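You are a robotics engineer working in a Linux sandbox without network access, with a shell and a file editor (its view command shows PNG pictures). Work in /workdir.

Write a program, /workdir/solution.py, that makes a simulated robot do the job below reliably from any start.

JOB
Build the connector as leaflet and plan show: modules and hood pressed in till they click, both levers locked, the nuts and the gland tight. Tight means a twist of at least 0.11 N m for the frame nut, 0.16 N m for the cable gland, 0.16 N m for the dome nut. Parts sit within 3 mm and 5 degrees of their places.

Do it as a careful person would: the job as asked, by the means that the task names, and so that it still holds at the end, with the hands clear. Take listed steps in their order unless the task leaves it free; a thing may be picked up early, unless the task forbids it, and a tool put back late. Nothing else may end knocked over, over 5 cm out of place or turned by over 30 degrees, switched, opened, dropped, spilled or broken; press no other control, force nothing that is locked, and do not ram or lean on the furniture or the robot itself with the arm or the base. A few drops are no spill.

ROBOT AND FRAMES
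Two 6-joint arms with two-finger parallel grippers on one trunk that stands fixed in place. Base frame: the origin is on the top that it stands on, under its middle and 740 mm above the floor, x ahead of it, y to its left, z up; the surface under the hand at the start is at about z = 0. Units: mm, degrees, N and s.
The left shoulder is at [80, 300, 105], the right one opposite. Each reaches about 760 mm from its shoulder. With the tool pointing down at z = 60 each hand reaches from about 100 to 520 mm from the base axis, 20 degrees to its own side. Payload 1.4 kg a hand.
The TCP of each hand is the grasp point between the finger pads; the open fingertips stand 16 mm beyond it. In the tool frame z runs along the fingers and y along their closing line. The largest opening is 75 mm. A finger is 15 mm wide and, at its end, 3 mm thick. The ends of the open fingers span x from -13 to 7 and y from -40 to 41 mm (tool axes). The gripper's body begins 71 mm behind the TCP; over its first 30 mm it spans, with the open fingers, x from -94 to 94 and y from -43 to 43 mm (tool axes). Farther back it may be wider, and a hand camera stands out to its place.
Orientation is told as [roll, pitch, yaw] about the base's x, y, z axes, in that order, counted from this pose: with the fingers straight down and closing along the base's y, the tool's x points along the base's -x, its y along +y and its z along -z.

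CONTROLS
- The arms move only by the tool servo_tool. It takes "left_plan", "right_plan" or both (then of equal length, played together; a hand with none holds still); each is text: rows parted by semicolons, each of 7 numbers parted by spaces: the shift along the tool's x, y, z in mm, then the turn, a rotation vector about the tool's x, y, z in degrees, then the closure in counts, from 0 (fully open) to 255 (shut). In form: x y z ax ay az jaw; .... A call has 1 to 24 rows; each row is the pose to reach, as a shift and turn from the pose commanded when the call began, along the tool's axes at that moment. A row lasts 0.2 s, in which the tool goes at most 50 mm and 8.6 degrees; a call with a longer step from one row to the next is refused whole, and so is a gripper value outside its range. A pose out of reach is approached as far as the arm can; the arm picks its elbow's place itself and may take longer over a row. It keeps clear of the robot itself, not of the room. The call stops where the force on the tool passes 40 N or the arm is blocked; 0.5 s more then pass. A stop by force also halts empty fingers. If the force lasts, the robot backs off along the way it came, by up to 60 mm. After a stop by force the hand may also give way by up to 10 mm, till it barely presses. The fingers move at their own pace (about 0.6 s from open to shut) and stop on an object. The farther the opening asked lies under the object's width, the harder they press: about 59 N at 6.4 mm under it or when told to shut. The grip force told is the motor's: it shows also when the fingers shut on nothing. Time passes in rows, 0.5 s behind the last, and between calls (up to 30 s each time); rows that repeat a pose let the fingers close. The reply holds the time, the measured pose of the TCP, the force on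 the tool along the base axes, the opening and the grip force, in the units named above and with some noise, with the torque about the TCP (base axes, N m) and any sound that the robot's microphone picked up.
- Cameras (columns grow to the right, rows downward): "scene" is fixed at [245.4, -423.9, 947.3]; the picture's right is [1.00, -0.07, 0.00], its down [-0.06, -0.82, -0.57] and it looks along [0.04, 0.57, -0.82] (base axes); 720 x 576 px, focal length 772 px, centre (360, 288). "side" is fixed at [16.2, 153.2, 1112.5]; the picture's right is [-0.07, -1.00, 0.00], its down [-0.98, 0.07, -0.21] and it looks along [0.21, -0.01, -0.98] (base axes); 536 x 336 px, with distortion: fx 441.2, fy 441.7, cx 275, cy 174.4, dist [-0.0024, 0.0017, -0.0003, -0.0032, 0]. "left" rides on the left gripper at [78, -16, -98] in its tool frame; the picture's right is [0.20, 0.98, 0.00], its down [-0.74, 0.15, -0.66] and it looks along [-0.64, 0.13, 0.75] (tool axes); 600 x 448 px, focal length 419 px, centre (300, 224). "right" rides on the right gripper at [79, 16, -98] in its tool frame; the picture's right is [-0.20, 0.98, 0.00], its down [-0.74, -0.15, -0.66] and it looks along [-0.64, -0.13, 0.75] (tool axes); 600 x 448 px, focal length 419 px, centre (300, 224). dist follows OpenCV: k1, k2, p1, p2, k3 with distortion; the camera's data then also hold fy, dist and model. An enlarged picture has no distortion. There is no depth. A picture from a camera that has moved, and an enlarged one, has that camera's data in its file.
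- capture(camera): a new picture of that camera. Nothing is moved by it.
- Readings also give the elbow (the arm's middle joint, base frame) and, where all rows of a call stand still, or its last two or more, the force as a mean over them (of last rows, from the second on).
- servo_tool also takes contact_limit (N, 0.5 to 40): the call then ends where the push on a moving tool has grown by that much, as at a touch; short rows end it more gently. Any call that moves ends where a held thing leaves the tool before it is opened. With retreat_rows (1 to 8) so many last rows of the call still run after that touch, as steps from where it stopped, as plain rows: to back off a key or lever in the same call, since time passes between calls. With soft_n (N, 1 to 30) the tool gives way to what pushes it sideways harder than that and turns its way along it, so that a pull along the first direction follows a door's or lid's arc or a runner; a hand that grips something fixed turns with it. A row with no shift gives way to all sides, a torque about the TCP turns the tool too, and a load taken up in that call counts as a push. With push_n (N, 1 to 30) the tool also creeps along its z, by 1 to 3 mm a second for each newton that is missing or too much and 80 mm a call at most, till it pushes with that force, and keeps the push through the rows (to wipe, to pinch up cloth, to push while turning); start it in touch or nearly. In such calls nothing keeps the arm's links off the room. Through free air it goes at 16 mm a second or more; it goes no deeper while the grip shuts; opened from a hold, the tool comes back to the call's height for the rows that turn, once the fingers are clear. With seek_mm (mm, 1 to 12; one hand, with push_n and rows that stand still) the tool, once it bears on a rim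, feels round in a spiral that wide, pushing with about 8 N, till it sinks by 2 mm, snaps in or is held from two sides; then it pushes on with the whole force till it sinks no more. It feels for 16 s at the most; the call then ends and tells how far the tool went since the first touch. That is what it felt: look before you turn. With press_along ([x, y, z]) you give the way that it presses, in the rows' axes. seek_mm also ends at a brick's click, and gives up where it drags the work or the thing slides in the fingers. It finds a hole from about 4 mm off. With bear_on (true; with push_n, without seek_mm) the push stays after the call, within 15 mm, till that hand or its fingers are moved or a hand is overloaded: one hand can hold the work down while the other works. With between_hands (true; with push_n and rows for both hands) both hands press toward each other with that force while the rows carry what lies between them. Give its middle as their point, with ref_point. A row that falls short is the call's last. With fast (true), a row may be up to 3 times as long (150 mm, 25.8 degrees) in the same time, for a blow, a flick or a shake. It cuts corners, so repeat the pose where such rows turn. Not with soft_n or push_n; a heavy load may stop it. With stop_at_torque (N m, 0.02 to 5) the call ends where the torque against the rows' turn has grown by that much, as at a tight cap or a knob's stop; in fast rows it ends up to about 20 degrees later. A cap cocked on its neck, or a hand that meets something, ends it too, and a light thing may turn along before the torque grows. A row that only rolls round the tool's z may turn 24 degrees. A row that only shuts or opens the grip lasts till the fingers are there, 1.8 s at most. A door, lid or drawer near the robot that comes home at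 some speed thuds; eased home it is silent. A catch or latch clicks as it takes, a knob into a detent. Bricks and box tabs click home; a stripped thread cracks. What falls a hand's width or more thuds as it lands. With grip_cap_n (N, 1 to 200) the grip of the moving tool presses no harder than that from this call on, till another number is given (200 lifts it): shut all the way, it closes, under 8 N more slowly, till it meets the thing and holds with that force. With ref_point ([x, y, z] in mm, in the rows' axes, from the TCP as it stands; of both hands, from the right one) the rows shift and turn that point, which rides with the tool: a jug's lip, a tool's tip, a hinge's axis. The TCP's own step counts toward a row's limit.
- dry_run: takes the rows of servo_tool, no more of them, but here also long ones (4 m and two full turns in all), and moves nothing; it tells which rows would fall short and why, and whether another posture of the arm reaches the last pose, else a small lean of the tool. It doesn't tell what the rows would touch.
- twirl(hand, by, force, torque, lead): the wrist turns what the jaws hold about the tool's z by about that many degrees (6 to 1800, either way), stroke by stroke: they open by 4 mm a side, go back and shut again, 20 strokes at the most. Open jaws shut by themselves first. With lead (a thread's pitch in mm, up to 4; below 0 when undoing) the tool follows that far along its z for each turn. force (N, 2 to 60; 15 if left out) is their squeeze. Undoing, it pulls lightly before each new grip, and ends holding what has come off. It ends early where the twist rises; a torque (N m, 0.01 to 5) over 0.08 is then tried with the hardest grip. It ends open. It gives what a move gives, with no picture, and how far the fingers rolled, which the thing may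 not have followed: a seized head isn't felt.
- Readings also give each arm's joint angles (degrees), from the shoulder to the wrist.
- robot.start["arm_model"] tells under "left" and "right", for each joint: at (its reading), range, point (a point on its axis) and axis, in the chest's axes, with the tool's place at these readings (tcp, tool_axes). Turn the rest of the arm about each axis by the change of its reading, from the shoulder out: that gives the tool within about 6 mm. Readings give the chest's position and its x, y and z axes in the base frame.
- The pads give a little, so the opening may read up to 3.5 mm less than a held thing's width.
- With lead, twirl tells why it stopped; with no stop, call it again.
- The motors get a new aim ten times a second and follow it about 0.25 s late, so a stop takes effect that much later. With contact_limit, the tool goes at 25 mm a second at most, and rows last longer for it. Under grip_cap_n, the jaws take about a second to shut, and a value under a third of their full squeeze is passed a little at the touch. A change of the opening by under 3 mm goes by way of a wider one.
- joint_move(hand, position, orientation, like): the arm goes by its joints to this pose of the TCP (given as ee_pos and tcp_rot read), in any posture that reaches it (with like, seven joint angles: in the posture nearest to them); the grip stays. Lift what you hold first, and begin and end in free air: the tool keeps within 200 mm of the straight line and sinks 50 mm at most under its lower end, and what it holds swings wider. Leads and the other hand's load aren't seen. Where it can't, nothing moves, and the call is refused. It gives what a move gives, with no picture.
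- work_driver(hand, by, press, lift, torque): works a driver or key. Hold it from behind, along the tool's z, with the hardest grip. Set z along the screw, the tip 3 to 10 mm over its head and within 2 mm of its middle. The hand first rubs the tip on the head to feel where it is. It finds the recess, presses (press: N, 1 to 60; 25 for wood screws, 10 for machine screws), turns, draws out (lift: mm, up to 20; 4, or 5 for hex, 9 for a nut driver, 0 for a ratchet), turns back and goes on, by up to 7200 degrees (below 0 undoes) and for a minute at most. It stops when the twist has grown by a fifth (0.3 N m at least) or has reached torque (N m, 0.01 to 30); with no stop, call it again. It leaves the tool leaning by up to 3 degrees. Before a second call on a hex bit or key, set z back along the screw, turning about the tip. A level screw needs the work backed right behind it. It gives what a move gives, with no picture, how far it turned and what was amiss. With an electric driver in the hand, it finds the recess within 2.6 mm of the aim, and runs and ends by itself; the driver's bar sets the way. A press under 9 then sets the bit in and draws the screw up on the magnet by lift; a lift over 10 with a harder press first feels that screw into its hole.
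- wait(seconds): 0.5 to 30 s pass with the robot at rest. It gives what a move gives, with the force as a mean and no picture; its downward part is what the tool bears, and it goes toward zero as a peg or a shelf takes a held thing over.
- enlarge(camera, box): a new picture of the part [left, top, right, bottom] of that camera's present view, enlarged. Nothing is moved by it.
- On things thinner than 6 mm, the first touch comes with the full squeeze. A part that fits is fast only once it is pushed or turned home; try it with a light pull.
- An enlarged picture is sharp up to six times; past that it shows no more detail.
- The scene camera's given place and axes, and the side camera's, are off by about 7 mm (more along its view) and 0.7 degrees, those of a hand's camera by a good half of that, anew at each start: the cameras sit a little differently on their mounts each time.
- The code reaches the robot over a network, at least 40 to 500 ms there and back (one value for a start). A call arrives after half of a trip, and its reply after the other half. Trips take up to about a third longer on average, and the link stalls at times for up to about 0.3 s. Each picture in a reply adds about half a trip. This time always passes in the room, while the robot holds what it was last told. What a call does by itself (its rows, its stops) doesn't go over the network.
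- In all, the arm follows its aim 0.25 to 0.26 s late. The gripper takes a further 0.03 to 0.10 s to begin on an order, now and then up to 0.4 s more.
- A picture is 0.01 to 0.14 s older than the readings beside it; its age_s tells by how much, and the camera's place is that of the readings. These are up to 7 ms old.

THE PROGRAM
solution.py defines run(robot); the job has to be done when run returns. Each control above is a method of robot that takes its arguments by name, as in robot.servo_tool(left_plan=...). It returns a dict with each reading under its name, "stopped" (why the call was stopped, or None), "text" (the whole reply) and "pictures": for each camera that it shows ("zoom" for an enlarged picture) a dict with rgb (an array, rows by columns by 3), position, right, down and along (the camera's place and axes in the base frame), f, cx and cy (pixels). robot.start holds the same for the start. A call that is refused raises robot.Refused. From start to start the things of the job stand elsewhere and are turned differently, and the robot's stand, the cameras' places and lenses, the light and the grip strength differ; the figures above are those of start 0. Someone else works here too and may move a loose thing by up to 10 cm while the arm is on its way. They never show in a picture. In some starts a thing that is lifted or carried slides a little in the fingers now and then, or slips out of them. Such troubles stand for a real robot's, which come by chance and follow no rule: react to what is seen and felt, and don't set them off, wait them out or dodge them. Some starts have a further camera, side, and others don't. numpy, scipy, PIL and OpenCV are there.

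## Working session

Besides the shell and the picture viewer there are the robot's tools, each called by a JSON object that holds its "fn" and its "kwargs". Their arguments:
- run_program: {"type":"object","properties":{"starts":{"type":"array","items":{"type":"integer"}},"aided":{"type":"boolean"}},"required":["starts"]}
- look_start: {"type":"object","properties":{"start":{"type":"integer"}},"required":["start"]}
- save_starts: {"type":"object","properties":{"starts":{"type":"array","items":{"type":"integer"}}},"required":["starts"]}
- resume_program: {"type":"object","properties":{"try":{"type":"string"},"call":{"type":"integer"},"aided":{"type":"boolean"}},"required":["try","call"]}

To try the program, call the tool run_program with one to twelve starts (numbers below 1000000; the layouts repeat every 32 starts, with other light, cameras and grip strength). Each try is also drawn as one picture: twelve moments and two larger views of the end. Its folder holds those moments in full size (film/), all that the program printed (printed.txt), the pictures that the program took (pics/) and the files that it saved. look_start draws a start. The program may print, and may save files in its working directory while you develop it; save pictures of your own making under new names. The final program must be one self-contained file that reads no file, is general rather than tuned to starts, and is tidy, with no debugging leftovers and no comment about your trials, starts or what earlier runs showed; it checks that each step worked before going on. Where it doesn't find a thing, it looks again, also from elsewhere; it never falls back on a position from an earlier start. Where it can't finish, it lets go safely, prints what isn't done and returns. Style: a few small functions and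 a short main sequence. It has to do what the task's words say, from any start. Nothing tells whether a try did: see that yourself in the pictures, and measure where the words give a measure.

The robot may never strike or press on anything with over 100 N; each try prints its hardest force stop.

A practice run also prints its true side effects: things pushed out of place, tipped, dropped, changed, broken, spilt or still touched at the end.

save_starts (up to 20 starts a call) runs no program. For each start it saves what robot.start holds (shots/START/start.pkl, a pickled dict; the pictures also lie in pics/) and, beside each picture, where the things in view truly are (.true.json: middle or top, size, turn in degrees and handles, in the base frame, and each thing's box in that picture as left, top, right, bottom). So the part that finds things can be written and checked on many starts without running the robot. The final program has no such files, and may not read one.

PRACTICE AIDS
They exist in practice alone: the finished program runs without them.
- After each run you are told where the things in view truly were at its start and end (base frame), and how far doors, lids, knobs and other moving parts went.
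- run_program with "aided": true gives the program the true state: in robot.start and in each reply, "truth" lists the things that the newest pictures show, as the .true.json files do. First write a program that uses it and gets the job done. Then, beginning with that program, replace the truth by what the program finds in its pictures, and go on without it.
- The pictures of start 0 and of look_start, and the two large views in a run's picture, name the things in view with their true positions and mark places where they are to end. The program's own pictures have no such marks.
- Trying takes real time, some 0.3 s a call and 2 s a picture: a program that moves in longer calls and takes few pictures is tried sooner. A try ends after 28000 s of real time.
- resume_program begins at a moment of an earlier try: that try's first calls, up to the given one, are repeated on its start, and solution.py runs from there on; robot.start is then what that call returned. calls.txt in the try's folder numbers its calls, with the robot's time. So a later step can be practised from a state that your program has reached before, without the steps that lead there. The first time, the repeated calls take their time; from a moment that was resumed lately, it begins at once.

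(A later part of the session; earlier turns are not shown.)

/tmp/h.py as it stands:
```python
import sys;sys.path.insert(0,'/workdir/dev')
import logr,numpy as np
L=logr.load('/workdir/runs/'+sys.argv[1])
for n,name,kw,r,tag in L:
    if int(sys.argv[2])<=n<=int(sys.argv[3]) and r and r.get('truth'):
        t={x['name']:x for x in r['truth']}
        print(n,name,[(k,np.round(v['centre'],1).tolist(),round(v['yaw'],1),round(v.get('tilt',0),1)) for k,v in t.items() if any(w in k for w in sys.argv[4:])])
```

```bash
cd /workdir && grep -E "^#(16[0-9]|17[0-9]) " runs/060_start186/dbg.txt | cut -c1-260; python3 /tmp/h.py 060_start186 166 182 "frame nut"; grep -v " drive " runs/060_start186/dbg.txt | grep -v " sweep " | sed -n '115,260p' | cut -c1-200
```

```text
#160 drive 12 {} [387.7 170.9 72.4] [-0.10 0.20 1.60] 51.60 {}
#161 part frame nut 0.70 [2.31 0.12 -0.98 0.16 -0.21 -5.18]
#162 drive 1 {} [387.0 171.1 71.7] [0.30 -0.70 0.60] 25.90 {}
#164 drive 1 {} [388.7 174.0 63.1] [0.50 1.00 0.20] 25.90 {}
#165 drive 2 {} [392.8 169.8 43.7] [0.00 1.40 1.50] 25.90 {}
#166 drive 1 {} [394.8 169.5 23.4] [-0.40 0.30 1.30] 25.90 {}
#167 drive 1 {} [393.9 168.9 21.2] [1.60 -0.60 -0.70] 25.90 {}
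#168 drive 1 {} [393.5 168.9 23.0] [-0.10 1.40 -0.70] 25.90 {}
#169 drive 1 {} [394.9 168.4 23.7] [-0.30 0.10 -0.90] 25.90 {}
#169 grasp miss [-0.08 0.06 0.26 -0.05 -0.06 0.02] [-0.30 0.10 -0.90]
#170 drive 1 {} [395.1 168.4 23.9] [1.30 -0.80 0.40] 14.60 {}
#170 gripped 14.60 16 [-0.27 0.18 0.09 -0.07 -0.06 -0.08] [1.30 -0.80 0.40]
#171 drive 3 {} [395.0 168.7 69.1] [-6.30 2.60 -1.90] 14.60 {}
#172 drive 10 {} [283.8 50.6 132.8] [2.10 -1.20 1.60] 0.10 {}
#173 load frame nut 0.03 [1.46 -0.69 -15.1 0.11 0.13 -0.00] 0.10
#173 TROUBLE the frame nut has slipped
#174 drive 13 {} [283.9 50.9 132.5] [-0.20 0.70 1.10] 0.10 {'stopped': 'stopped in row 1 (left hand): the held thing left the tool; the commanded pose is now the measured one'}
#176 drive 17 {} [211.4 85.9 207.6] [1.00 -0.90 2.10] 0.10 {'heard': 'thud, thud'}
#178 identify ['frame nut'] [280.6 52.7 118.4] -> 0.07 frame nut -0.00 [275.5 35.5 85.2]
#179 drive 7 {} [258.9 69.7 239.3] [-1.60 0.60 -1.50] 0.10 {}
166 servo_tool [('frame nut', [292.0, 371.0, 13.0], -176.0, 0)]
167 servo_tool [('frame nut', [292.0, 371.0, 13.0], -176.0, 0)]
168 servo_tool [('frame nut', [292.0, 371.0, 13.0], -176.0, 0)]
169 servo_tool [('frame nut', [292.0, 371.0, 13.0], -176.0, 0)]
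170 servo_tool [('frame nut', [292.0, 371.0, 13.0], -176.0, 0)]
171 servo_tool [('frame nut', [292.0, 371.0, 13.0], -176.0, 0)]
172 servo_tool [('frame nut', [292.0, 371.0, 13.0], -176.0, 0)]
173 capture [('frame nut', [292.0, 371.0, 13.0], -176.0, 0)]
174 servo_tool [('frame nut', [292.0, 371.0, 13.0], -176.0, 0)]
175 joint_move [('frame nut', [292.0, 371.0, 13.0], -176.0, 0)]
176 servo_tool [('frame nut', [292.0, 371.0, 13.0], -176.0, 0)]
177 capture [('frame nut', [292.0, 371.0, 13.0], -176.0, 0)]
178 enlarge [('frame nut', [292.0, 371.0, 13.0], -176.0, 0)]
179 servo_tool [('frame nut', [292.0, 371.0, 13.0], -176.0, 0)]
180 capture [('frame nut', [292.0, 371.0, 13.0], -176.0, 0)]
181 enlarge [('frame nut', [292.0, 371.0, 13.0], -176.0, 0)]
182 servo_tool [('frame nut', [292.0, 371.0, 13.0], -176.0, 0)]
#287 identify ['frame nut'] [232.3 7.39 8.25] -> 0.50 frame nut -0.00 [253.1 18.1 17.4]
#290 identify ['frame nut'] [232.9 7.10 8.10] -> 0.49 frame nut 0.01 [254.1 17.6 17.3]
#293 identify ['frame nut'] [238.0 17.9 15.1] -> 0.07 frame nut 0.00 [254.6 29.2 16.2]
#297 identify ['frame nut'] [230.9 -1.23 15.1] -> 0.26 frame nut 0.90 [236.9 -5.76 1.98]
#298 identify ['frame nut'] [231.5 -19.9 15.1] -> 0.39 frame nut 0.52 [222.9 -32.6 16.2]
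#299 identify ['frame nut'] [230.2 17.1 15.1] -> 0.23 frame nut 0.68 [227.5 4.38 12.8]
#300 identify ['frame nut'] [255.2 -3.42 15.1] -> 0.17 frame nut 0.00 [260.3 -2.94 16.6]
#303 identify ['frame nut'] [233.6 -32.7 22.7] -> 0.05 frame nut -0.00 [233.1 -4.31 16.5]
#310 identify ['frame nut'] [228.7 -21.4 15.1] -> 0.32 frame nut 0.03 [225.0 -43.0 19.8]
#311 identify ['frame nut'] [255.5 -4.49 15.1] -> 0.22 frame nut 0.00 [258.2 14.1 16.3]
#312 identify ['frame nut'] [257.0 -29.9 15.1] -> 0.27 frame nut -0.03 [258.7 -38.8 16.0]
#313 identify ['frame nut'] [253.9 22.0 15.1] -> 0.20 frame nut 0.00 [258.4 23.2 16.4]
#316 identify ['frame nut'] [224.6 -30.5 20.2] -> 0.47 frame nut 0.01 [216.7 -31.8 17.0]
#328 identify ['frame nut'] [225.0 -22.0 15.1] -> 0.35 frame nut 0.93 [235.7 -16.0 2.10]
#329 identify ['frame nut'] [250.9 -1.11 15.1] -> 0.31 frame nut -0.00 [254.4 12.1 15.9]
#330 identify ['frame nut'] [226.0 1.64 15.1] -> 0.33 frame nut 1.00 [240.2 -4.99 -0.49]
#331 identify ['frame nut'] [253.7 -24.3 15.1] -> 0.31 frame nut -0.00 [254.1 -1.86 16.2]
#334 identify ['frame nut'] [237.4 -11.6 13.7] -> 0.39 frame nut -0.01 [254.4 -2.59 8.31]
#337 identify ['frame nut'] [240.3 -4.98 12.1] -> 0.19 frame nut -0.00 [252.6 -15.7 7.90]
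#340 identify ['frame nut'] [253.5 -14.4 16.2] -> 0.13 frame nut 0.00 [277.2 -10.1 16.3]
#343 identify ['frame nut'] [253.9 -0.47 15.9] -> 0.12 frame nut -0.00 [277.8 -9.03 16.6]
#357 identify ['frame nut'] [253.2 -24.9 15.1] -> 0.32 frame nut 0.00 [253.8 -28.9 16.2]
#368 identify ['frame nut'] [239.5 -39.2 15.1] -> 0.05 frame nut -0.00 [265.8 -55.3 73.5]
#374 identify ['frame nut'] [254.2 -40.9 15.1] -> 0.20 frame nut 0.00 [255.2 -41.8 15.9]
#404 identify ['frame nut'] [299.5 400.9 15.1] -> 0.49 frame nut 1.00 [293.9 390.7 1.08]
#408 identify ['frame nut'] [293.7 389.7 13.6] -> 0.15 frame nut 1.00 [285.3 378.3 -0.62]
#421 identify ['frame nut'] [280.6 52.7 118.4] -> 0.03 frame nut -0.99 [279.2 54.6 130.9]
#424 identify ['frame nut'] [280.6 52.7 118.4] -> 0.08 frame nut -0.00 [257.6 48.0 73.6]
#427 identify ['frame nut'] [234.3 4.40 15.1] -> 0.21 frame nut -0.00 [230.6 17.3 16.1]
#428 identify ['frame nut'] [232.2 -27.4 15.1] -> 0.33 frame nut 0.00 [255.4 -28.0 8.36]
#431 identify ['frame nut'] [242.8 -28.3 8.37] -> 0.30 frame nut -0.01 [226.2 -38.6 17.5]
#434 identify ['frame nut'] [232.8 12.6 15.1] -> 0.05 frame nut 0.00 [237.8 16.2 8.30]
#438 identify ['frame nut'] [234.8 -32.5 15.1] -> 0.38 frame nut 0.11 [234.3 -38.7 8.28]
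#441 identify ['frame nut'] [234.2 -26.2 9.72] -> 0.32 frame nut 0.50 [225.5 -23.5 15.1]
#444 identify ['frame nut'] [236.8 -32.7 15.1] -> 0.10 frame nut -0.00 [254.7 -4.06 86.3]
#528 identify ['frame nut'] [280.6 52.7 118.4] -> 0.09 frame nut -0.00 [299.4 49.7 74.1]
#531 identify ['frame nut'] [280.6 52.7 118.4] -> 0.08 frame nut -0.01 [258.1 51.5 73.9]
#534 identify ['frame nut'] [232.8 -3.91 15.1] -> 0.35 frame nut -0.00 [235.2 19.4 8.17]
#535 identify ['frame nut'] [235.3 14.2 15.1] -> 0.34 frame nut -0.04 [251.8 10.6 18.9]
#539 identify ['frame nut'] [234.4 6.90 8.17] -> 0.48 frame nut -0.00 [254.1 16.3 17.0]
#539 move frame nut True frame nut left (16, 26) 9.46 70.76 9.00 [278.4 54.0 75.0]
#542 part frame nut 0.69 [0.07 1.36 1.27 -0.03 0.61 -0.17]
#549 grasp miss [0.40 0.19 -0.06 -0.02 -0.16 0.02] [2.20 1.10 2.10]
#550 gripped 14.80 16 [0.26 0.09 0.16 -0.02 -0.16 0.02] [0.50 1.30 0.10]
#553 load frame nut 0.61 [0.01 0.31 0.19 0.38 0.35 -0.00] 14.80
#553 work 0.49 [-2.22 0.53 0.35 0.04 0.05 -0.27]
#557 load frame nut 0.69 [0.12 0.13 -0.22 0.02 0.12 -0.00] 14.80
#557 work 0.49 [0.11 1.13 0.43 0.12 0.01 -0.07]
#560 lower 9.50 11.03 [0.08 1.18 11.0 0.34 -0.17 0.03] [2.80 -4.10 2.10]
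#561 lower 3.00 3.91 [1.35 0.13 3.91 0.09 -0.53 0.06] [1.10 -0.80 -0.80]
#564 work 0.48 [-0.68 -1.05 -0.53 0.01 0.08 -0.33]
#564 seated frame nut 0.81 [-0.32 0.38 4.87 -0.18 0.30 -0.27] 0.77
#564 arc left 26
#567 work 0.47 [-0.60 0.30 -0.13 0.06 0.09 -0.21]
#567 seated frame nut 0.87 [0.33 0.16 4.52 -0.08 0.20 -0.25] 0.65
#572 grip 14.50 [-0.47 0.59 0.01 -0.28 0.20 0.05]
#574 stroke 160.42 True
#580 grip 14.70 [0.22 0.68 0.37 -0.17 0.10 0.05]
#582 stroke 160.31 True
#586 grip 14.90 [-0.88 0.54 0.00 -0.17 0.09 -0.25]
#588 stroke 160.81 True
#594 grip 14.50 [0.65 0.59 0.47 -0.07 -0.21 0.06]
#596 stroke 160.60 True
#602 grip 14.50 [-0.35 0.39 0.19 -0.28 0.10 0.35]
#604 stroke 159.61 True
#609 grip 14.90 [-0.36 0.39 0.02 -0.67 -0.12 -0.04]
#611 stroke 160.39 True
#617 grip 14.40 [-0.19 0.77 1.19 -0.28 0.10 0.15]
#619 stroke 159.82 True
#625 grip 14.80 [0.19 0.60 1.04 -0.18 0.10 0.15]
#627 stroke 160.11 True
#632 grip 14.70 [0.33 0.74 -0.32 -0.28 0.20 0.15]
#634 stroke 160.02 True
#639 grip 14.70 [0.70 0.58 0.34 -0.27 0.09 0.15]
#641 stroke 160.31 True
#647 grip 14.90 [0.17 0.25 1.47 -0.67 0.08 -0.05]
#649 stroke 161.51 True
#655 grip 14.70 [1.42 0.53 -0.04 -0.07 -0.00 0.36]
#657 stroke 21.80 False
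#659 stroke 2.40 False
#661 stroke 2.40 False
#662 screwed 6.21 True
#667 work 0.47 [0.84 0.79 -0.46 0.07 0.10 -0.00]
#667 seated frame nut 0.86 [0.06 0.27 -0.25 0.08 0.27 -0.19] 0.47
#667 CHECKPOINT 02 clock 1389.50 cpu 152.67
#667 move frame nut False frame nut left (16, 26) 9.12 82.00 9.00 [197.2 14.3 8.20]
#671 part frame nut 0.13 [3.91 3.62 -1.44 -0.70 -0.02 -0.00]
#671 TROUBLE the frame nut is not where it was
#675 identify ['frame nut'] [241.6 16.4 17.0] -> 0.17 frame nut 0.00 [247.5 23.5 15.4]
#678 identify ['frame nut'] [241.6 16.4 17.0] -> 0.18 frame nut 0.01 [247.0 -3.90 16.4]
#779 identify ['frame nut'] [241.6 16.4 17.0] -> 0.18 frame nut 0.00 [247.2 23.5 15.6]
#782 identify ['frame nut'] [241.6 16.4 17.0] -> 0.29 frame nut 0.46 [224.7 19.4 16.9]
#785 identify ['frame nut'] [229.4 -9.00 15.1] -> 0.19 frame nut 1.00 [242.8 -11.1 -0.28]
#786 identify ['frame nut'] [230.3 -31.5 15.1] -> 0.36 frame nut -0.00 [226.4 -37.3 15.7]
#787 identify ['frame nut'] [228.5 13.7 15.1] -> 0.36 frame nut 0.00 [226.8 7.87 15.6]
#788 identify ['frame nut'] [253.6 -2.41 15.1] -> 0.31 frame nut 0.00 [256.4 -13.9 16.3]
#791 identify ['frame nut'] [227.0 20.4 15.6] -> 0.02 frame nut 0.00 [220.5 13.4 8.16]
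#795 identify ['frame nut'] [226.9 -24.7 15.7] -> 0.31 frame nut 0.51 [224.8 -23.9 13.6]
#798 identify ['frame nut'] [236.6 -24.3 15.1] -> 0.41 frame nut 0.24 [255.2 -31.1 17.0]
#799 identify ['frame nut'] [235.3 4.66 15.1] -> 0.33 frame nut -0.04 [236.9 19.4 17.5]
#803 identify ['frame nut'] [243.0 -31.0 20.0] -> 0.17 frame nut 0.00 [249.4 -13.6 16.1]
#806 identify ['frame nut'] [236.9 6.91 17.0] -> 0.21 frame nut 0.03 [236.8 -4.41 8.61]
#809 identify ['frame nut'] [231.0 21.3 15.1] -> 0.49 frame nut 0.00 [234.9 9.03 9.41]
#810 identify ['frame nut'] [233.3 -41.3 15.1] -> 0.55 frame nut -0.00 [254.0 -31.3 8.23]
#813 identify ['frame nut'] [241.4 -31.3 8.21] -> 0.38 frame nut -0.01 [230.6 -12.5 14.1]
#816 identify ['frame nut'] [234.9 21.6 9.43] -> 0.53 frame nut -0.00 [254.2 12.3 8.29]
#816 TROUBLE the frame nut cannot be got at
#819 identify ['frame nut'] [241.6 12.3 8.26] -> 0.35 frame nut -0.01 [231.4 -3.62 13.9]
#822 identify ['frame nut'] [241.6 12.3 8.26] -> 0.32 frame nut 0.04 [228.9 9.68 20.0]
#919 identify ['frame nut'] [241.6 12.3 8.26] -> 0.30 frame nut 0.02 [226.9 -3.56 19.6]
#922 identify ['frame nut'] [241.6 12.3 8.26] -> 0.32 frame nut 0.00 [229.9 10.3 17.2]
#925 identify ['frame nut'] [233.6 -9.97 15.1] -> 0.18 frame nut 0.00 [252.4 -10.7 7.94]
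#926 identify ['frame nut'] [233.9 13.2 15.1] -> 0.44 frame nut -0.00 [235.2 8.73 8.22]
#927 identify ['frame nut'] [233.4 -33.6 15.1] -> 0.36 frame nut -0.13 [234.7 -39.7 8.81]
#930 identify ['frame nut'] [235.3 21.3 8.22] -> 0.53 frame nut -0.00 [254.4 12.2 8.14]
#930 TROUBLE the frame nut cannot be got at
#934 identify ['frame nut'] [241.9 12.2 8.10] -> 0.40 frame nut 0.23 [254.7 12.7 9.33]
#937 identify ['frame nut'] [241.9 12.2 8.10] -> 0.38 frame nut -0.03 [230.8 21.6 14.6]
#1035 identify ['frame nut'] [241.9 12.2 8.10] -> 0.24 frame nut -0.07 [228.0 21.9 15.7]
#1038 identify ['frame nut'] [241.9 12.2 8.10] -> 0.32 frame nut -0.03 [227.0 21.5 16.8]
#1041 identify ['frame nut'] [229.4 -13.0 15.1] -> 0.30 frame nut 0.94 [236.7 -14.0 1.87]
#1042 identify ['frame nut'] [228.6 9.67 15.1] -> 0.37 frame nut 0.00 [226.8 8.58 15.7]
#1043 identify ['frame nut'] [254.0 -12.0 15.1] -> 0.24 frame nut 0.04 [256.4 -27.1 16.0]
#1044 identify ['frame nut'] [254.8 10.0 15.1] -> 0.21 frame nut -0.00 [256.2 11.8 16.3]
#1047 identify ['frame nut'] [227.0 21.1 15.7] -> 0.34 frame nut 0.50 [225.7 9.03 12.0]
#1050 identify ['frame nut'] [235.8 -3.32 15.1] -> 0.30 frame nut 0.00 [236.7 19.6 15.8]
#1051 identify ['frame nut'] [236.8 -25.5 15.1] -> 0.29 frame nut 0.00 [237.5 -13.0 16.5]
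#1052 identify ['frame nut'] [237.2 17.2 15.1] -> 0.45 frame nut 0.00 [237.6 7.29 17.0]
#1056 identify ['frame nut'] [237.7 19.8 17.0] -> 0.51 frame nut -0.01 [255.0 16.9 16.8]
#1056 move frame nut False frame nut right (16, 26) 9.47 82.00 9.00 [197.2 -18.4 8.20]
#1061 part frame nut 0.10 [0.09 1.61 -0.24 -0.89 -0.04 -0.01]
#1061 TROUBLE the frame nut is not where it was
#1064 identify ['frame nut'] [242.5 17.0 16.7] -> 0.31 frame nut 0.09 [255.2 14.7 8.33]
#1067 identify ['frame nut'] [242.5 17.0 16.7] -> 0.34 frame nut 0.00 [237.1 8.94 8.25]
#1164 identify ['frame nut'] [242.5 17.0 16.7] -> 0.11 frame nut 0.01 [231.6 16.1 16.5]
#1167 identify ['frame nut'] [242.5 17.0 16.7] -> 0.11 frame nut 0.01 [227.5 16.2 16.8]
#1170 identify ['frame nut'] [233.3 -9.04 15.1] -> 0.24 frame nut 0.40 [229.9 -15.2 5.16]
#1171 identify ['frame nut'] [233.8 13.6 15.1] -> 0.29 frame nut -0.06 [250.8 13.3 17.1]
#1172 identify ['frame nut'] [232.8 -32.3 15.1] -> 0.27 frame nut -0.00 [252.7 -32.1 7.58]
#1175 identify ['frame nut'] [239.1 -10.5 15.1] -> 0.29 frame nut 0.01 [236.0 13.2 86.1]
#1176 identify ['frame nut'] [236.4 14.7 15.1] -> 0.21 frame nut 0.43 [254.6 15.0 14.8]
#1177 identify ['frame nut'] [236.0 -37.8 15.1] -> 0.36 frame nut 0.48 [237.4 -26.1 6.19]
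#1181 identify ['frame nut'] [237.5 -37.1 12.2] -> 0.52 frame nut -0.01 [253.9 -31.7 17.0]
#1181 move frame nut False frame nut right (16, 26) 36.35 82.00 36.00 [197.2 -0.65 8.20]
#1184 part frame nut 0.31 [-7.46 -0.98 -14.5 5.01 -0.08 0.09]
#1184 TROUBLE the frame nut is not where it was
```

View /workdir/runs/060_start186/film.png

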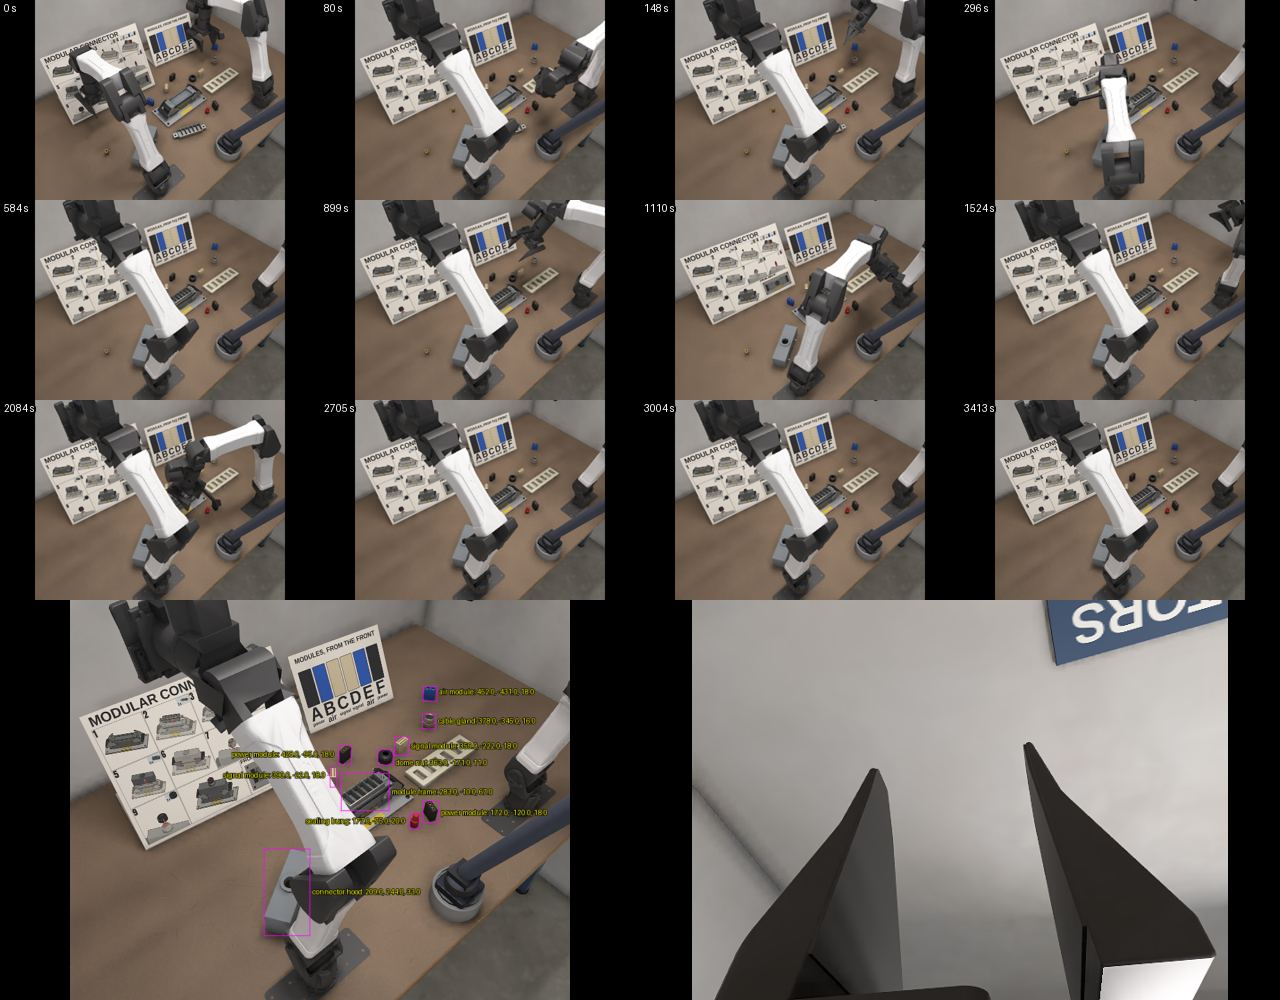

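```bash
cd /workdir && for f in runs/0[3-6]*/dbg.txt; do if grep -q "has slipped" $f; then echo "== $f"; n=$(grep -m1 "has slipped" $f | sed 's/^#\([0-9]*\).*/\1/'); grep -E "^#($((n-3))|$((n-2))|$((n-1))|$n|$((n+1))|$((n+2))|$((n+3))) " $f | grep -E "drive|TROUBLE" | cut -c1-200; fi; done 2>/dev/null | head -150; cat runs/060_start186/calls.txt | sed -n '168,180p' | cut -c1-400
```

```text
== runs/060_start186/dbg.txt
#170 drive 1 {} [395.1 168.4 23.9] [1.30 -0.80 0.40] 14.60 {}
#171 drive 3 {} [395.0 168.7 69.1] [-6.30 2.60 -1.90] 14.60 {}
#172 drive 10 {} [283.8 50.6 132.8] [2.10 -1.20 1.60] 0.10 {}
#173 TROUBLE the frame nut has slipped
#174 drive 13 {} [283.9 50.9 132.5] [-0.20 0.70 1.10] 0.10 {'stopped': 'stopped in row 1 (left hand): the held thing left the tool; the commanded pose is now the measured one'}
#176 drive 17 {} [211.4 85.9 207.6] [1.00 -0.90 2.10] 0.10 {'heard': 'thud, thud'}
168 277.6 s servo_tool
169 278.4 s servo_tool
170 279.5 s servo_tool
171 280.7 s servo_tool
172 283.6 s servo_tool
173 283.7 s capture
174 285.0 s servo_tool
175 285.9 s joint_move
176 290.1 s servo_tool
177 290.2 s capture
178 290.4 s enlarge
179 293.0 s servo_tool
180 293.2 s capture
```

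```bash
cd /workdir && ls runs | sed 's/_start.*//' | sort | uniq -c | awk '{printf "%s:%s ",$2,$1}'; echo; grep -l -E "slipped|left the tool|thud" runs/*/dbg.txt; grep -E "left the tool|thud" runs/*/dbg.txt | cut -c1-260 | head -40
```

```text
002:1 004:1 005:1 006:1 007:1 008:1 009:1 010:1 011:3 012:1 013:1 014:1 015:1 016:1 017:1 018:1 019:1 020:1 021:1 022:1 023:1 024:1 025:1 026:1 027:1 028:1 029:1 030:1 031:1 032:1 033:1 034:1 035:10 036:1 037:1 038:1 039:1 040:1 041:1 042:6 043:10 044:1 045:6 046:1 047:1 048:6 049:6 050:6 051:6 052:1 053:1 054:1 055:1 056:6 057:1 058:1 059:1 060:6 
runs/043_start44/dbg.txt
runs/043_start47/dbg.txt
runs/049_start126/dbg.txt
runs/049_start159/dbg.txt
runs/050_start166/dbg.txt
runs/050_start167/dbg.txt
runs/060_start186/dbg.txt
runs/043_start44/dbg.txt:#792 drive 15 {} [281.9 281.5 135.7] [-3.20 1.30 -2.30] 49.80 {'stopped': 'stopped in row 3 (left hand): the held thing left the tool; the commanded pose is now the measured one'}
runs/043_start47/dbg.txt:#120 drive 12 {} [201.9 -127.0 154.9] [0.50 -0.70 0.40] 0.00 {'stopped': 'stopped in row 7 (right hand): the held thing left the tool; the commanded pose is now the measured one'}
runs/049_start126/dbg.txt:#624 drive 9 {} [267.7 97.9 69.1] [0.40 -1.00 -0.20] 0.00 {'stopped': 'stopped in row 9 (right hand): the held thing left the tool; the commanded pose is now the measured one', 'heard': 'thud, thud'}
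runs/049_start159/dbg.txt:#1006 drive 10 {} [395.4 102.5 84.8] [0.90 -0.30 0.40] 0.00 {'stopped': 'stopped in row 1 (right hand): the held thing left the tool; the commanded pose is now the measured one'}
runs/050_start166/dbg.txt:#766 drive 13 {} [364.1 255.9 178.1] [-2.80 -0.40 -2.30] 0.00 {'stopped': 'stopped in row 7 (left hand): the held thing left the tool; the commanded pose is now the measured one'}
runs/050_start167/dbg.txt:#279 drive 17 {} [390.1 -98.2 129.5] [-2.00 -0.70 -0.60] 0.20 {'stopped': 'stopped in row 11 (right hand): the held thing left the tool; the commanded pose is now the measured one'}
runs/060_start186/dbg.txt:#174 drive 13 {} [283.9 50.9 132.5] [-0.20 0.70 1.10] 0.10 {'stopped': 'stopped in row 1 (left hand): the held thing left the tool; the commanded pose is now the measured one'}
runs/060_start186/dbg.txt:#176 drive 17 {} [211.4 85.9 207.6] [1.00 -0.90 2.10] 0.10 {'heard': 'thud, thud'}
```

```bash
cd /workdir && grep -v " drive " runs/060_start211/dbg.txt | grep -B12 -A7 "TROUBLE" | cut -c1-200 | head -130
```

```text
#535 lower 9.00 10.89 [0.60 0.41 10.9 0.28 -0.27 -0.07] [0.90 -0.20 4.50]
#538 work 0.51 [-1.27 2.12 -1.13 0.07 0.32 -0.13]
#538 end air module 0.82 1.00 0.91
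#538 seated air module 0.60 [-0.21 -0.03 11.2 0.21 -0.26 0.51] 0.62
#542 work 0.51 [0.38 0.77 0.28 0.03 0.09 -0.08]
#542 end air module 0.91 1.00 0.89
#542 seated air module 0.93 [-0.78 -0.19 12.1 0.40 -0.75 0.72] 0.78
#545 pressed [-1.01 -0.41 0.78 -0.55 -0.31 -0.19] [1.50 0.10 18.0] snap
#547 CHECKPOINT 07 clock 1020.40 cpu 74.54
#547 move signal module True signal module left (30.6, 40.6) 26.99 -0.22 27.00 [289.5 292.8 71.0]
#551 end signal module 0.99 1.00 0.67
#551 part signal module 0.32 [0.30 -0.94 1.17 0.91 -0.10 0.00]
#551 TROUBLE the signal module is not where it was
#555 end signal module 0.95 1.00 0.98
#555 identify ['signal module'] [153.2 249.1 19.6] -> 1.10 signal module 1.00 [152.7 248.6 0.82]
#555 move signal module True signal module left (30.6, 40.6) 26.97 -0.76 27.00 [289.5 292.8 71.0]
#559 end signal module 0.99 1.00 0.60
#559 part signal module 0.26 [0.59 -1.20 2.06 0.70 -0.05 -0.42]
#559 TROUBLE the signal module is not where it was
#563 end signal module 0.95 1.00 0.99
#563 identify ['signal module'] [152.8 248.5 18.7] -> 1.11 signal module 1.00 [153.2 248.4 1.25]
#563 move signal module True signal module left (30.6, 40.6) 26.84 -0.45 27.00 [289.5 292.8 71.0]
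#567 end signal module 0.99 1.00 0.64
#567 part signal module 0.29 [0.26 -0.71 1.56 0.86 -0.14 -0.38]
#567 TROUBLE the signal module is not where it was
#571 end signal module 0.95 1.00 0.98
#571 identify ['signal module'] [153.2 248.4 19.2] -> 1.12 signal module 1.00 [152.7 248.6 0.27]
#571 move signal module True signal module left (30.6, 40.6) 26.97 -1.48 27.00 [289.5 292.8 71.0]
#575 end signal module 0.99 1.00 0.68
#575 part signal module 0.35 [0.41 -1.05 2.63 0.95 -0.10 -0.34]
#577 not permitted 1.76
#577 move signal module True signal module left (30.6, 35.6) 9.13 -1.07 9.00 [289.5 292.8 71.0]
--
#743 lower 9.00 10.87 [-0.38 -0.49 10.9 -0.10 0.28 0.01] [2.30 -3.30 5.50]
#746 work 0.45 [-0.36 2.12 -0.20 0.04 0.20 -0.26]
#746 end air module 0.82 1.00 0.92
#746 seated air module 0.68 [-0.22 -0.27 11.1 -0.70 0.36 -0.53] 0.66
#749 work 0.44 [0.69 2.94 0.12 0.05 0.12 0.04]
#749 end air module 0.89 1.00 0.90
#749 seated air module 0.64 [-0.55 -0.17 9.98 -0.25 -0.04 -1.87] 0.67
#754 pressed [-2.85 -1.60 0.89 0.40 -1.05 0.09] [1.40 -0.40 16.9] snap
#756 CHECKPOINT 10 clock 1380.90 cpu 121.79
#756 move power module False power module left (30.6, 40.6) 27.45 82.00 27.00 [134.5 47.4 0.00]
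#759 end power module 0.99 1.00 0.60
#759 part power module 0.29 [1.31 -1.32 3.62 -0.56 -0.10 0.20]
#759 TROUBLE the power module is not where it was
#762 end power module 0.96 1.00 0.95
#762 identify ['power module'] [74.6 31.0 18.5] -> 0.98 power module 1.00 [75.9 30.5 0.40]
#762 move power module False power module right (30.6, 40.6) 27.76 77.18 27.00 [134.5 47.4 0.00]
#766 end power module 0.99 1.00 0.88
#766 part power module 0.64 [-1.47 -1.46 1.19 -0.15 -0.10 0.10]
#772 grasp miss [-0.31 -0.18 -0.41 0.11 0.03 -0.16] [-0.60 1.90 0.60]
#773 gripped 29.80 30.60 [0.16 -0.73 0.27 -0.11 0.23 0.12] [0.70 0.80 -0.90]
```

```bash
cd /workdir && grep -B8 -A6 "TROUBLE" runs/060_start189/dbg.txt | cut -c1-260 | head -60; echo ======; grep -v " drive " runs/060_start216/dbg.txt | grep -B8 -A14 "TROUBLE" | cut -c1-200
```

```text
#116 identify ['signal module'] [200.2 -436.7 16.9] -> 1.13 signal module 1.00 [203.6 -437.2 0.85]
#116 CHECKPOINT 00 clock 210.70 cpu 39.51
#116 move frame True frame right (36.7, 46.7) 1.54 10.09 0.00 [284.5 -7.88 59.5]
#117 drive 1 {} [155.8 -442.5 142.9] [-0.40 1.40 0.40] 72.50 {}
#118 drive 24 {} [370.6 -375.0 283.9] [1.50 -2.20 0.70] 72.50 {}
#119 drive 22 {} [79.0 136.9 82.7] [0.40 -4.20 -1.50] 72.50 {'right hand out of reach, approached as far as the arm can': 'row 22 (row 22: the arm would meet the other arm; short by 4.0 mm and 1.0 degrees)'}
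#122 drive 1 {} [78.7 137.1 84.4] [0.20 -1.70 0.10] 72.50 {'right hand out of reach, approached as far as the arm can': 'row 1 (row 1: the arm would meet the other arm; short by 4.0 mm and 1.0 degrees)'}
#125 drive 1 {} [78.5 137.3 84.7] [0.20 -3.40 -0.50] 72.50 {'right hand out of reach, approached as far as the arm can': 'row 1 (row 1: the arm would meet the other arm; short by 5.0 mm and 1.0 degrees)'}
#127 TROUBLE no free way for the right arm
#127 move frame True frame left (36.7, 46.7) 7.56 4.29 9.00 [284.5 -7.88 59.5]
#128 drive 24 {} [408.7 -300.3 502.4] [-0.10 1.20 0.50] 72.50 {}
#129 drive 1 {} [410.3 299.7 502.2] [0.20 0.40 -0.70] 72.30 {}
#130 drive 23 {} [65.5 124.2 75.4] [1.40 -1.30 1.90] 72.30 {}
#131 part frame 0.83 [0.27 0.21 3.25 0.96 -0.35 0.16]
#132 drive 1 {} [66.0 124.5 74.9] [-0.70 0.20 0.40] 46.50 {}
--
#140 drive 1 {} [63.3 119.0 31.9] [1.10 0.70 -0.60] 46.50 {}
#140 grasp miss [0.91 -0.24 0.92 -0.11 -0.01 -0.38] [1.10 0.70 -0.60]
#141 drive 1 {} [63.4 119.0 31.8] [0.00 0.70 0.40] 36.60 {}
#141 gripped 36.60 36.70 [0.94 -0.14 1.00 -0.19 -0.01 -0.28] [0.00 0.70 0.40]
#142 drive 3 {} [66.3 121.5 66.7] [0.90 1.40 -9.90] 36.50 {}
#143 drive 13 {} [258.7 -22.2 143.5] [-2.50 -2.00 5.20] 36.80 {}
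#145 drive 2 {} [259.0 -24.0 140.5] [-4.90 -0.90 6.80] 36.80 {}
#147 drive 1 {} [259.7 -23.6 140.2] [-3.30 1.30 4.40] 36.80 {}
#148 TROUBLE no free way for the left arm
#149 drive 16 {} [63.7 118.7 76.9] [0.40 -0.20 0.90] 36.80 {}
#150 drive 2 {} [62.7 106.5 55.2] [-2.00 -1.90 7.00] 36.60 {}
#151 drive 1 {} [64.6 119.7 46.6] [-1.40 -2.30 4.30] 36.50 {'left hand out of reach, approached as far as the arm can': "row 1 (row 1: the arm would meet the robot's body; short by 5.0 mm and 1.0 degrees)"}
#153 drive 2 {} [64.1 115.9 36.7] [0.00 -1.00 5.20] 36.60 {}
#154 drive 1 {} [63.7 119.3 31.9] [-0.60 0.70 -0.40] 47.60 {}
#155 drive 3 {} [66.7 127.8 73.7] [-1.80 1.60 -1.80] 47.60 {}
======
#619 work 0.63 [0.69 -1.08 0.89 -0.01 0.11 -0.26]
#619 end signal module 0.83 1.00 0.98
#619 seated signal module 0.53 [-0.21 -0.01 11.4 -0.36 -0.59 0.50] 0.56
#622 work 0.65 [0.19 0.07 0.36 0.03 0.15 -0.12]
#622 end signal module 0.88 1.00 0.97
#622 seated signal module 0.61 [-0.62 0.12 12.1 -0.23 -0.83 0.38] 0.66
#626 pressed [-1.38 1.49 2.75 -0.71 -0.03 0.05] [-1.50 -1.30 13.9] snap
#628 CHECKPOINT 08 clock 1015.30 cpu 115.16
#628 TROUBLE the signal module cannot be got at
#631 end signal module 0.95 1.00 0.99
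#631 identify ['signal module'] [184.3 -520.2 20.5] -> 1.12 signal module 1.00 [181.0 -522.0 4.04]
#631 move signal module True signal module right (30.6, 40.6) 27.82 63.75 27.00 [283.7 -110.0 71.0]
#635 end signal module 0.62 1.00 0.97
#635 part signal module 0.86 [2.74 -2.73 -0.12 -0.70 -1.36 -0.04]
#643 grasp miss [1.98 -0.71 0.21 0.23 0.39 0.21] [-0.10 0.40 -1.80]
#644 gripped 30.00 30.60 [1.90 -0.34 -0.29 0.09 0.28 0.12] [-0.10 0.60 0.10]
#648 end signal module 0.53 0.84 0.89
#648 load signal module 0.76 [-0.69 -0.01 0.28 0.15 1.75 0.03] 30.00
#648 work 0.63 [-0.03 0.20 0.59 0.05 0.12 0.09]
#651 end signal module 0.52 0.85 0.86
#651 load signal module 0.83 [-0.57 0.02 -0.62 0.30 -0.60 0.05] 30.00
#651 work 0.63 [-0.39 0.38 0.29 0.07 0.13 0.07]
#656 lower 33.00 34.74 [0.51 -0.06 34.7 0.27 0.16 0.19] [-0.30 1.00 0.80]
```

```bash
cd /workdir && grep -E "^#(12[7-9]|1[3-8][0-9]) " runs/060_start189/dbg.txt | cut -c1-240; ls runs/060_start189 runs/060_start189/pics | head -30; cat dev/hdr.py 2>/dev/null | head -80; cat build.py
```

```text
#127 TROUBLE no free way for the right arm
#127 move frame True frame left (36.7, 46.7) 7.56 4.29 9.00 [284.5 -7.88 59.5]
#128 drive 24 {} [408.7 -300.3 502.4] [-0.10 1.20 0.50] 72.50 {}
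#129 drive 1 {} [410.3 299.7 502.2] [0.20 0.40 -0.70] 72.30 {}
#130 drive 23 {} [65.5 124.2 75.4] [1.40 -1.30 1.90] 72.30 {}
#131 part frame 0.83 [0.27 0.21 3.25 0.96 -0.35 0.16]
#132 drive 1 {} [66.0 124.5 74.9] [-0.70 0.20 0.40] 46.50 {}
#134 drive 1 {} [64.6 126.4 71.5] [-0.30 -2.20 1.40] 46.50 {}
#135 drive 1 {} [65.1 121.3 53.7] [2.60 -0.20 1.00] 46.50 {}
#136 drive 1 {} [64.9 121.3 52.1] [0.70 0.00 0.20] 46.50 {}
#137 drive 1 {} [63.2 119.0 33.5] [0.60 0.10 1.20] 46.50 {}
#138 drive 1 {} [63.2 117.6 33.6] [1.10 1.30 0.20] 46.50 {}
#139 drive 1 {} [63.5 118.8 32.0] [-0.20 0.90 0.40] 46.50 {}
#140 drive 1 {} [63.3 119.0 31.9] [1.10 0.70 -0.60] 46.50 {}
#140 grasp miss [0.91 -0.24 0.92 -0.11 -0.01 -0.38] [1.10 0.70 -0.60]
#141 drive 1 {} [63.4 119.0 31.8] [0.00 0.70 0.40] 36.60 {}
#141 gripped 36.60 36.70 [0.94 -0.14 1.00 -0.19 -0.01 -0.28] [0.00 0.70 0.40]
#142 drive 3 {} [66.3 121.5 66.7] [0.90 1.40 -9.90] 36.50 {}
#143 drive 13 {} [258.7 -22.2 143.5] [-2.50 -2.00 5.20] 36.80 {}
#145 drive 2 {} [259.0 -24.0 140.5] [-4.90 -0.90 6.80] 36.80 {}
#147 drive 1 {} [259.7 -23.6 140.2] [-3.30 1.30 4.40] 36.80 {}
#148 TROUBLE no free way for the left arm
#149 drive 16 {} [63.7 118.7 76.9] [0.40 -0.20 0.90] 36.80 {}
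#150 drive 2 {} [62.7 106.5 55.2] [-2.00 -1.90 7.00] 36.60 {}
#151 drive 1 {} [64.6 119.7 46.6] [-1.40 -2.30 4.30] 36.50 {'left hand out of reach, approached as far as the arm can': "row 1 (row 1: the arm would meet the robot's body; short by 5.0 mm and 1.0 degrees)"}
#153 drive 2 {} [64.1 115.9 36.7] [0.00 -1.00 5.20] 36.60 {}
#154 drive 1 {} [63.7 119.3 31.9] [-0.60 0.70 -0.40] 47.60 {}
#155 drive 3 {} [66.7 127.8 73.7] [-1.80 1.60 -1.80] 47.60 {}
#155 move frame True frame right (36.7, 46.7) 0.64 16.87 0.00 [284.5 -7.88 59.5]
#156 drive 19 {} [410.6 299.2 500.3] [0.90 1.30 -1.20] 47.60 {}
#157 drive 1 {} [409.0 -300.4 501.9] [0.40 0.20 0.40] 72.50 {}
#158 drive 24 {} [75.2 137.9 90.5] [-0.20 8.90 2.20] 72.50 {}
#159 part frame 0.96 [-1.52 -0.24 -0.03 -0.39 -0.62 0.03]
#160 drive 1 {} [75.9 138.2 90.0] [-0.40 0.70 1.70] 46.10 {}
#161 not permitted 17.38
#161 move frame True frame right (36.7, 46.7) 18.45 12.39 18.00 [284.5 -7.88 59.5]
#162 drive 1 {} [75.9 138.5 89.1] [0.40 1.70 1.40] 72.50 {}
#163 drive 8 {} [78.0 144.2 80.1] [0.30 -1.10 0.80] 72.50 {}
#164 part frame 0.90 [-1.11 -1.47 -0.48 -0.15 0.16 -0.21]
#165 drive 1 {} [77.6 143.6 79.9] [-1.30 -0.90 -0.90] 46.50 {}
#166 not permitted 11.96
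#166 move frame True frame left (36.7, 46.7) 1.23 6.05 0.00 [284.5 -7.88 59.5]
#167 drive 20 {} [411.1 -301.0 500.1] [1.70 1.80 3.90] 46.50 {}
#168 drive 1 {} [410.3 300.3 500.5] [0.30 -0.20 -2.00] 72.60 {}
#169 drive 20 {} [73.4 139.4 82.6] [1.30 0.00 1.00] 72.60 {}
#170 part frame 0.83 [3.42 0.29 -4.14 0.57 0.34 -0.16]
#171 drive 1 {} [73.7 139.7 82.1] [0.10 0.70 -0.30] 46.50 {}
#172 not permitted 1.96
#172 move frame False frame left (36.7, 53.7) 15.76 16.65 0.00 [119.0 96.4 0.00]
#173 drive 1 {} [73.0 140.0 81.2] [1.00 0.70 0.00] 72.60 {}
#174 drive 7 {} [83.4 136.7 77.5] [-0.50 -0.20 1.50] 72.60 {}
#175 part frame 0.76 [-0.32 -2.30 1.91 -1.36 -0.94 0.13]
#176 drive 1 {} [83.1 137.2 76.1] [-0.10 -1.00 0.80] 53.50 {}
#178 drive 1 {} [83.0 137.4 72.9] [0.30 3.90 -2.00] 53.50 {}
#179 drive 1 {} [80.5 136.7 54.5] [1.40 -0.70 1.80] 53.50 {}
#180 drive 1 {} [78.1 138.1 53.9] [0.40 -0.10 0.40] 53.50 {}
#181 drive 1 {} [71.9 138.9 35.3] [-0.40 1.80 0.80] 53.50 {}
#181 grasp miss [-0.38 -0.41 -0.37 -0.04 0.13 0.06] [-0.40 1.80 0.80]
#182 drive 1 {} [70.7 139.3 34.8] [1.50 0.60 0.90] 38.40 {}
#182 gripped 38.40 36.70 [-0.22 -1.46 0.49 0.15 0.03 0.10] [1.50 0.60 0.90]
#183 drive 3 {} [76.4 139.3 74.6] [0.20 -0.30 -3.90] 37.20 {}
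#184 drive 9 {} [116.6 97.6 78.9] [0.40 -0.30 0.20] 37.20 {}
#185 load frame 0.65 [-0.24 11.6 -0.87 35.6 0.72 1.25] 37.20
#186 drive 7 {} [116.5 85.0 40.5] [-0.90 5.10 0.30] 37.20 {}
#187 drive 1 {} [116.9 85.1 40.2] [0.00 1.70 -0.80] 37.20 {}
#188 drive 1 {} [116.1 85.8 40.2] [1.40 -2.90 -0.20] 37.20 {}
#189 drive 2 {} [116.3 87.8 39.2] [0.60 -2.30 2.20] 37.20 {}
runs/060_start189:
calls.txt
ck_00.pkl
ck_01.pkl
ck_02.pkl
ck_03.pkl
ck_04.pkl
ck_05.pkl
ck_06.pkl
ck_07.pkl
ck_08.pkl
ck_09.pkl
ck_10.pkl
ck_11.pkl
ck_12.pkl
ck_13.pkl
ck_14.pkl
ck_15.pkl
ck_16.pkl
dbg.txt
film
film.png
log.pkl
pics
printed.txt
s0022_cal.jpg
s0024_cal.jpg
s0026_cal.jpg
s0028_cal.jpg
s0030_cal.jpg
"""python3 build.py [dev main file] : joins src/*.py; without a dev file builds the final program (note() calls stripped)"""
import sys,glob,ast
src=''.join(open(f).read() for f in sorted(glob.glob('/workdir/src/*.py')))
def strip(src):
    lines=src.split('\n');drop=set()
    for n in ast.walk(ast.parse(src)):
        if isinstance(n,ast.Expr) and isinstance(n.value,ast.Call) and getattr(n.value.func,'id','') in('note','show','checkpoint'): drop|=set(range(n.lineno-1,n.end_lineno))
    return '\n'.join(l for i,l in enumerate(lines) if i not in drop).rstrip()+'\n'
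harness=open('/workdir/dev/harness.py').read()
open('/workdir/dev/sol.py','w').write(src+'\n'+harness)
if len(sys.argv)>1: out=src+'\n'+harness+'\n'+''.join(open(f).read() for f in sys.argv[1:])
else: out=strip(src)
compile(out,'solution.py','exec');open('/workdir/solution.py','w').write(out);print(len(out.split('\n')),'lines')
```

```bash
cd /workdir && ls runs/060_start211 | grep -E "0?55[0-9]|0?575|759" ; ls runs/060_start211 | head -20; ls dev
```

```text
s0551_part.jpg
s0555_identify.jpg
s0559_part.jpg
s0575_part.jpg
s0759_part.jpg
calls.txt
ck_00.pkl
ck_01.pkl
ck_02.pkl
ck_03.pkl
ck_04.pkl
ck_05.pkl
ck_06.pkl
ck_07.pkl
ck_08.pkl
ck_09.pkl
ck_10.pkl
ck_11.pkl
ck_12.pkl
ck_13.pkl
ck_14.pkl
ck_15.pkl
ck_16.pkl
dbg.txt
film
__pycache__
arm_2left.pkl
arm_5left.pkl
arm_5right.pkl
armerr.py
basefit.pkl
calls.py
calq.py
calstudy.pkl
calstudy.py
calstudy2.py
col.pkl
colstat.py
finger.pkl
fit_base.py
fit_finger.py
fitdims.py
harness.py
joint.pkl
joint.py
kin.py
lag.py
logr.py
m_cal.py
m_full.py
m_res.py
m_sv.py
m_x.py
m_y.py
mont.py
ortho.py
prof.py
rect.py
res.py
sol.py
stiff.py
sub.py
t_board.py
t_end.py
t_fit.py
t_guard.py
t_id.py
t_ld.py
t_load.py
t_look.py
t_mount.py
t_near.py
t_plan.py
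t_rec.py
t_seat.py
t_self.py
t_self2.py
t_spots.py
t_work.py
t_work2.py
tr.sh
v.sh
vis.py
x_lib.py
zs.py
```

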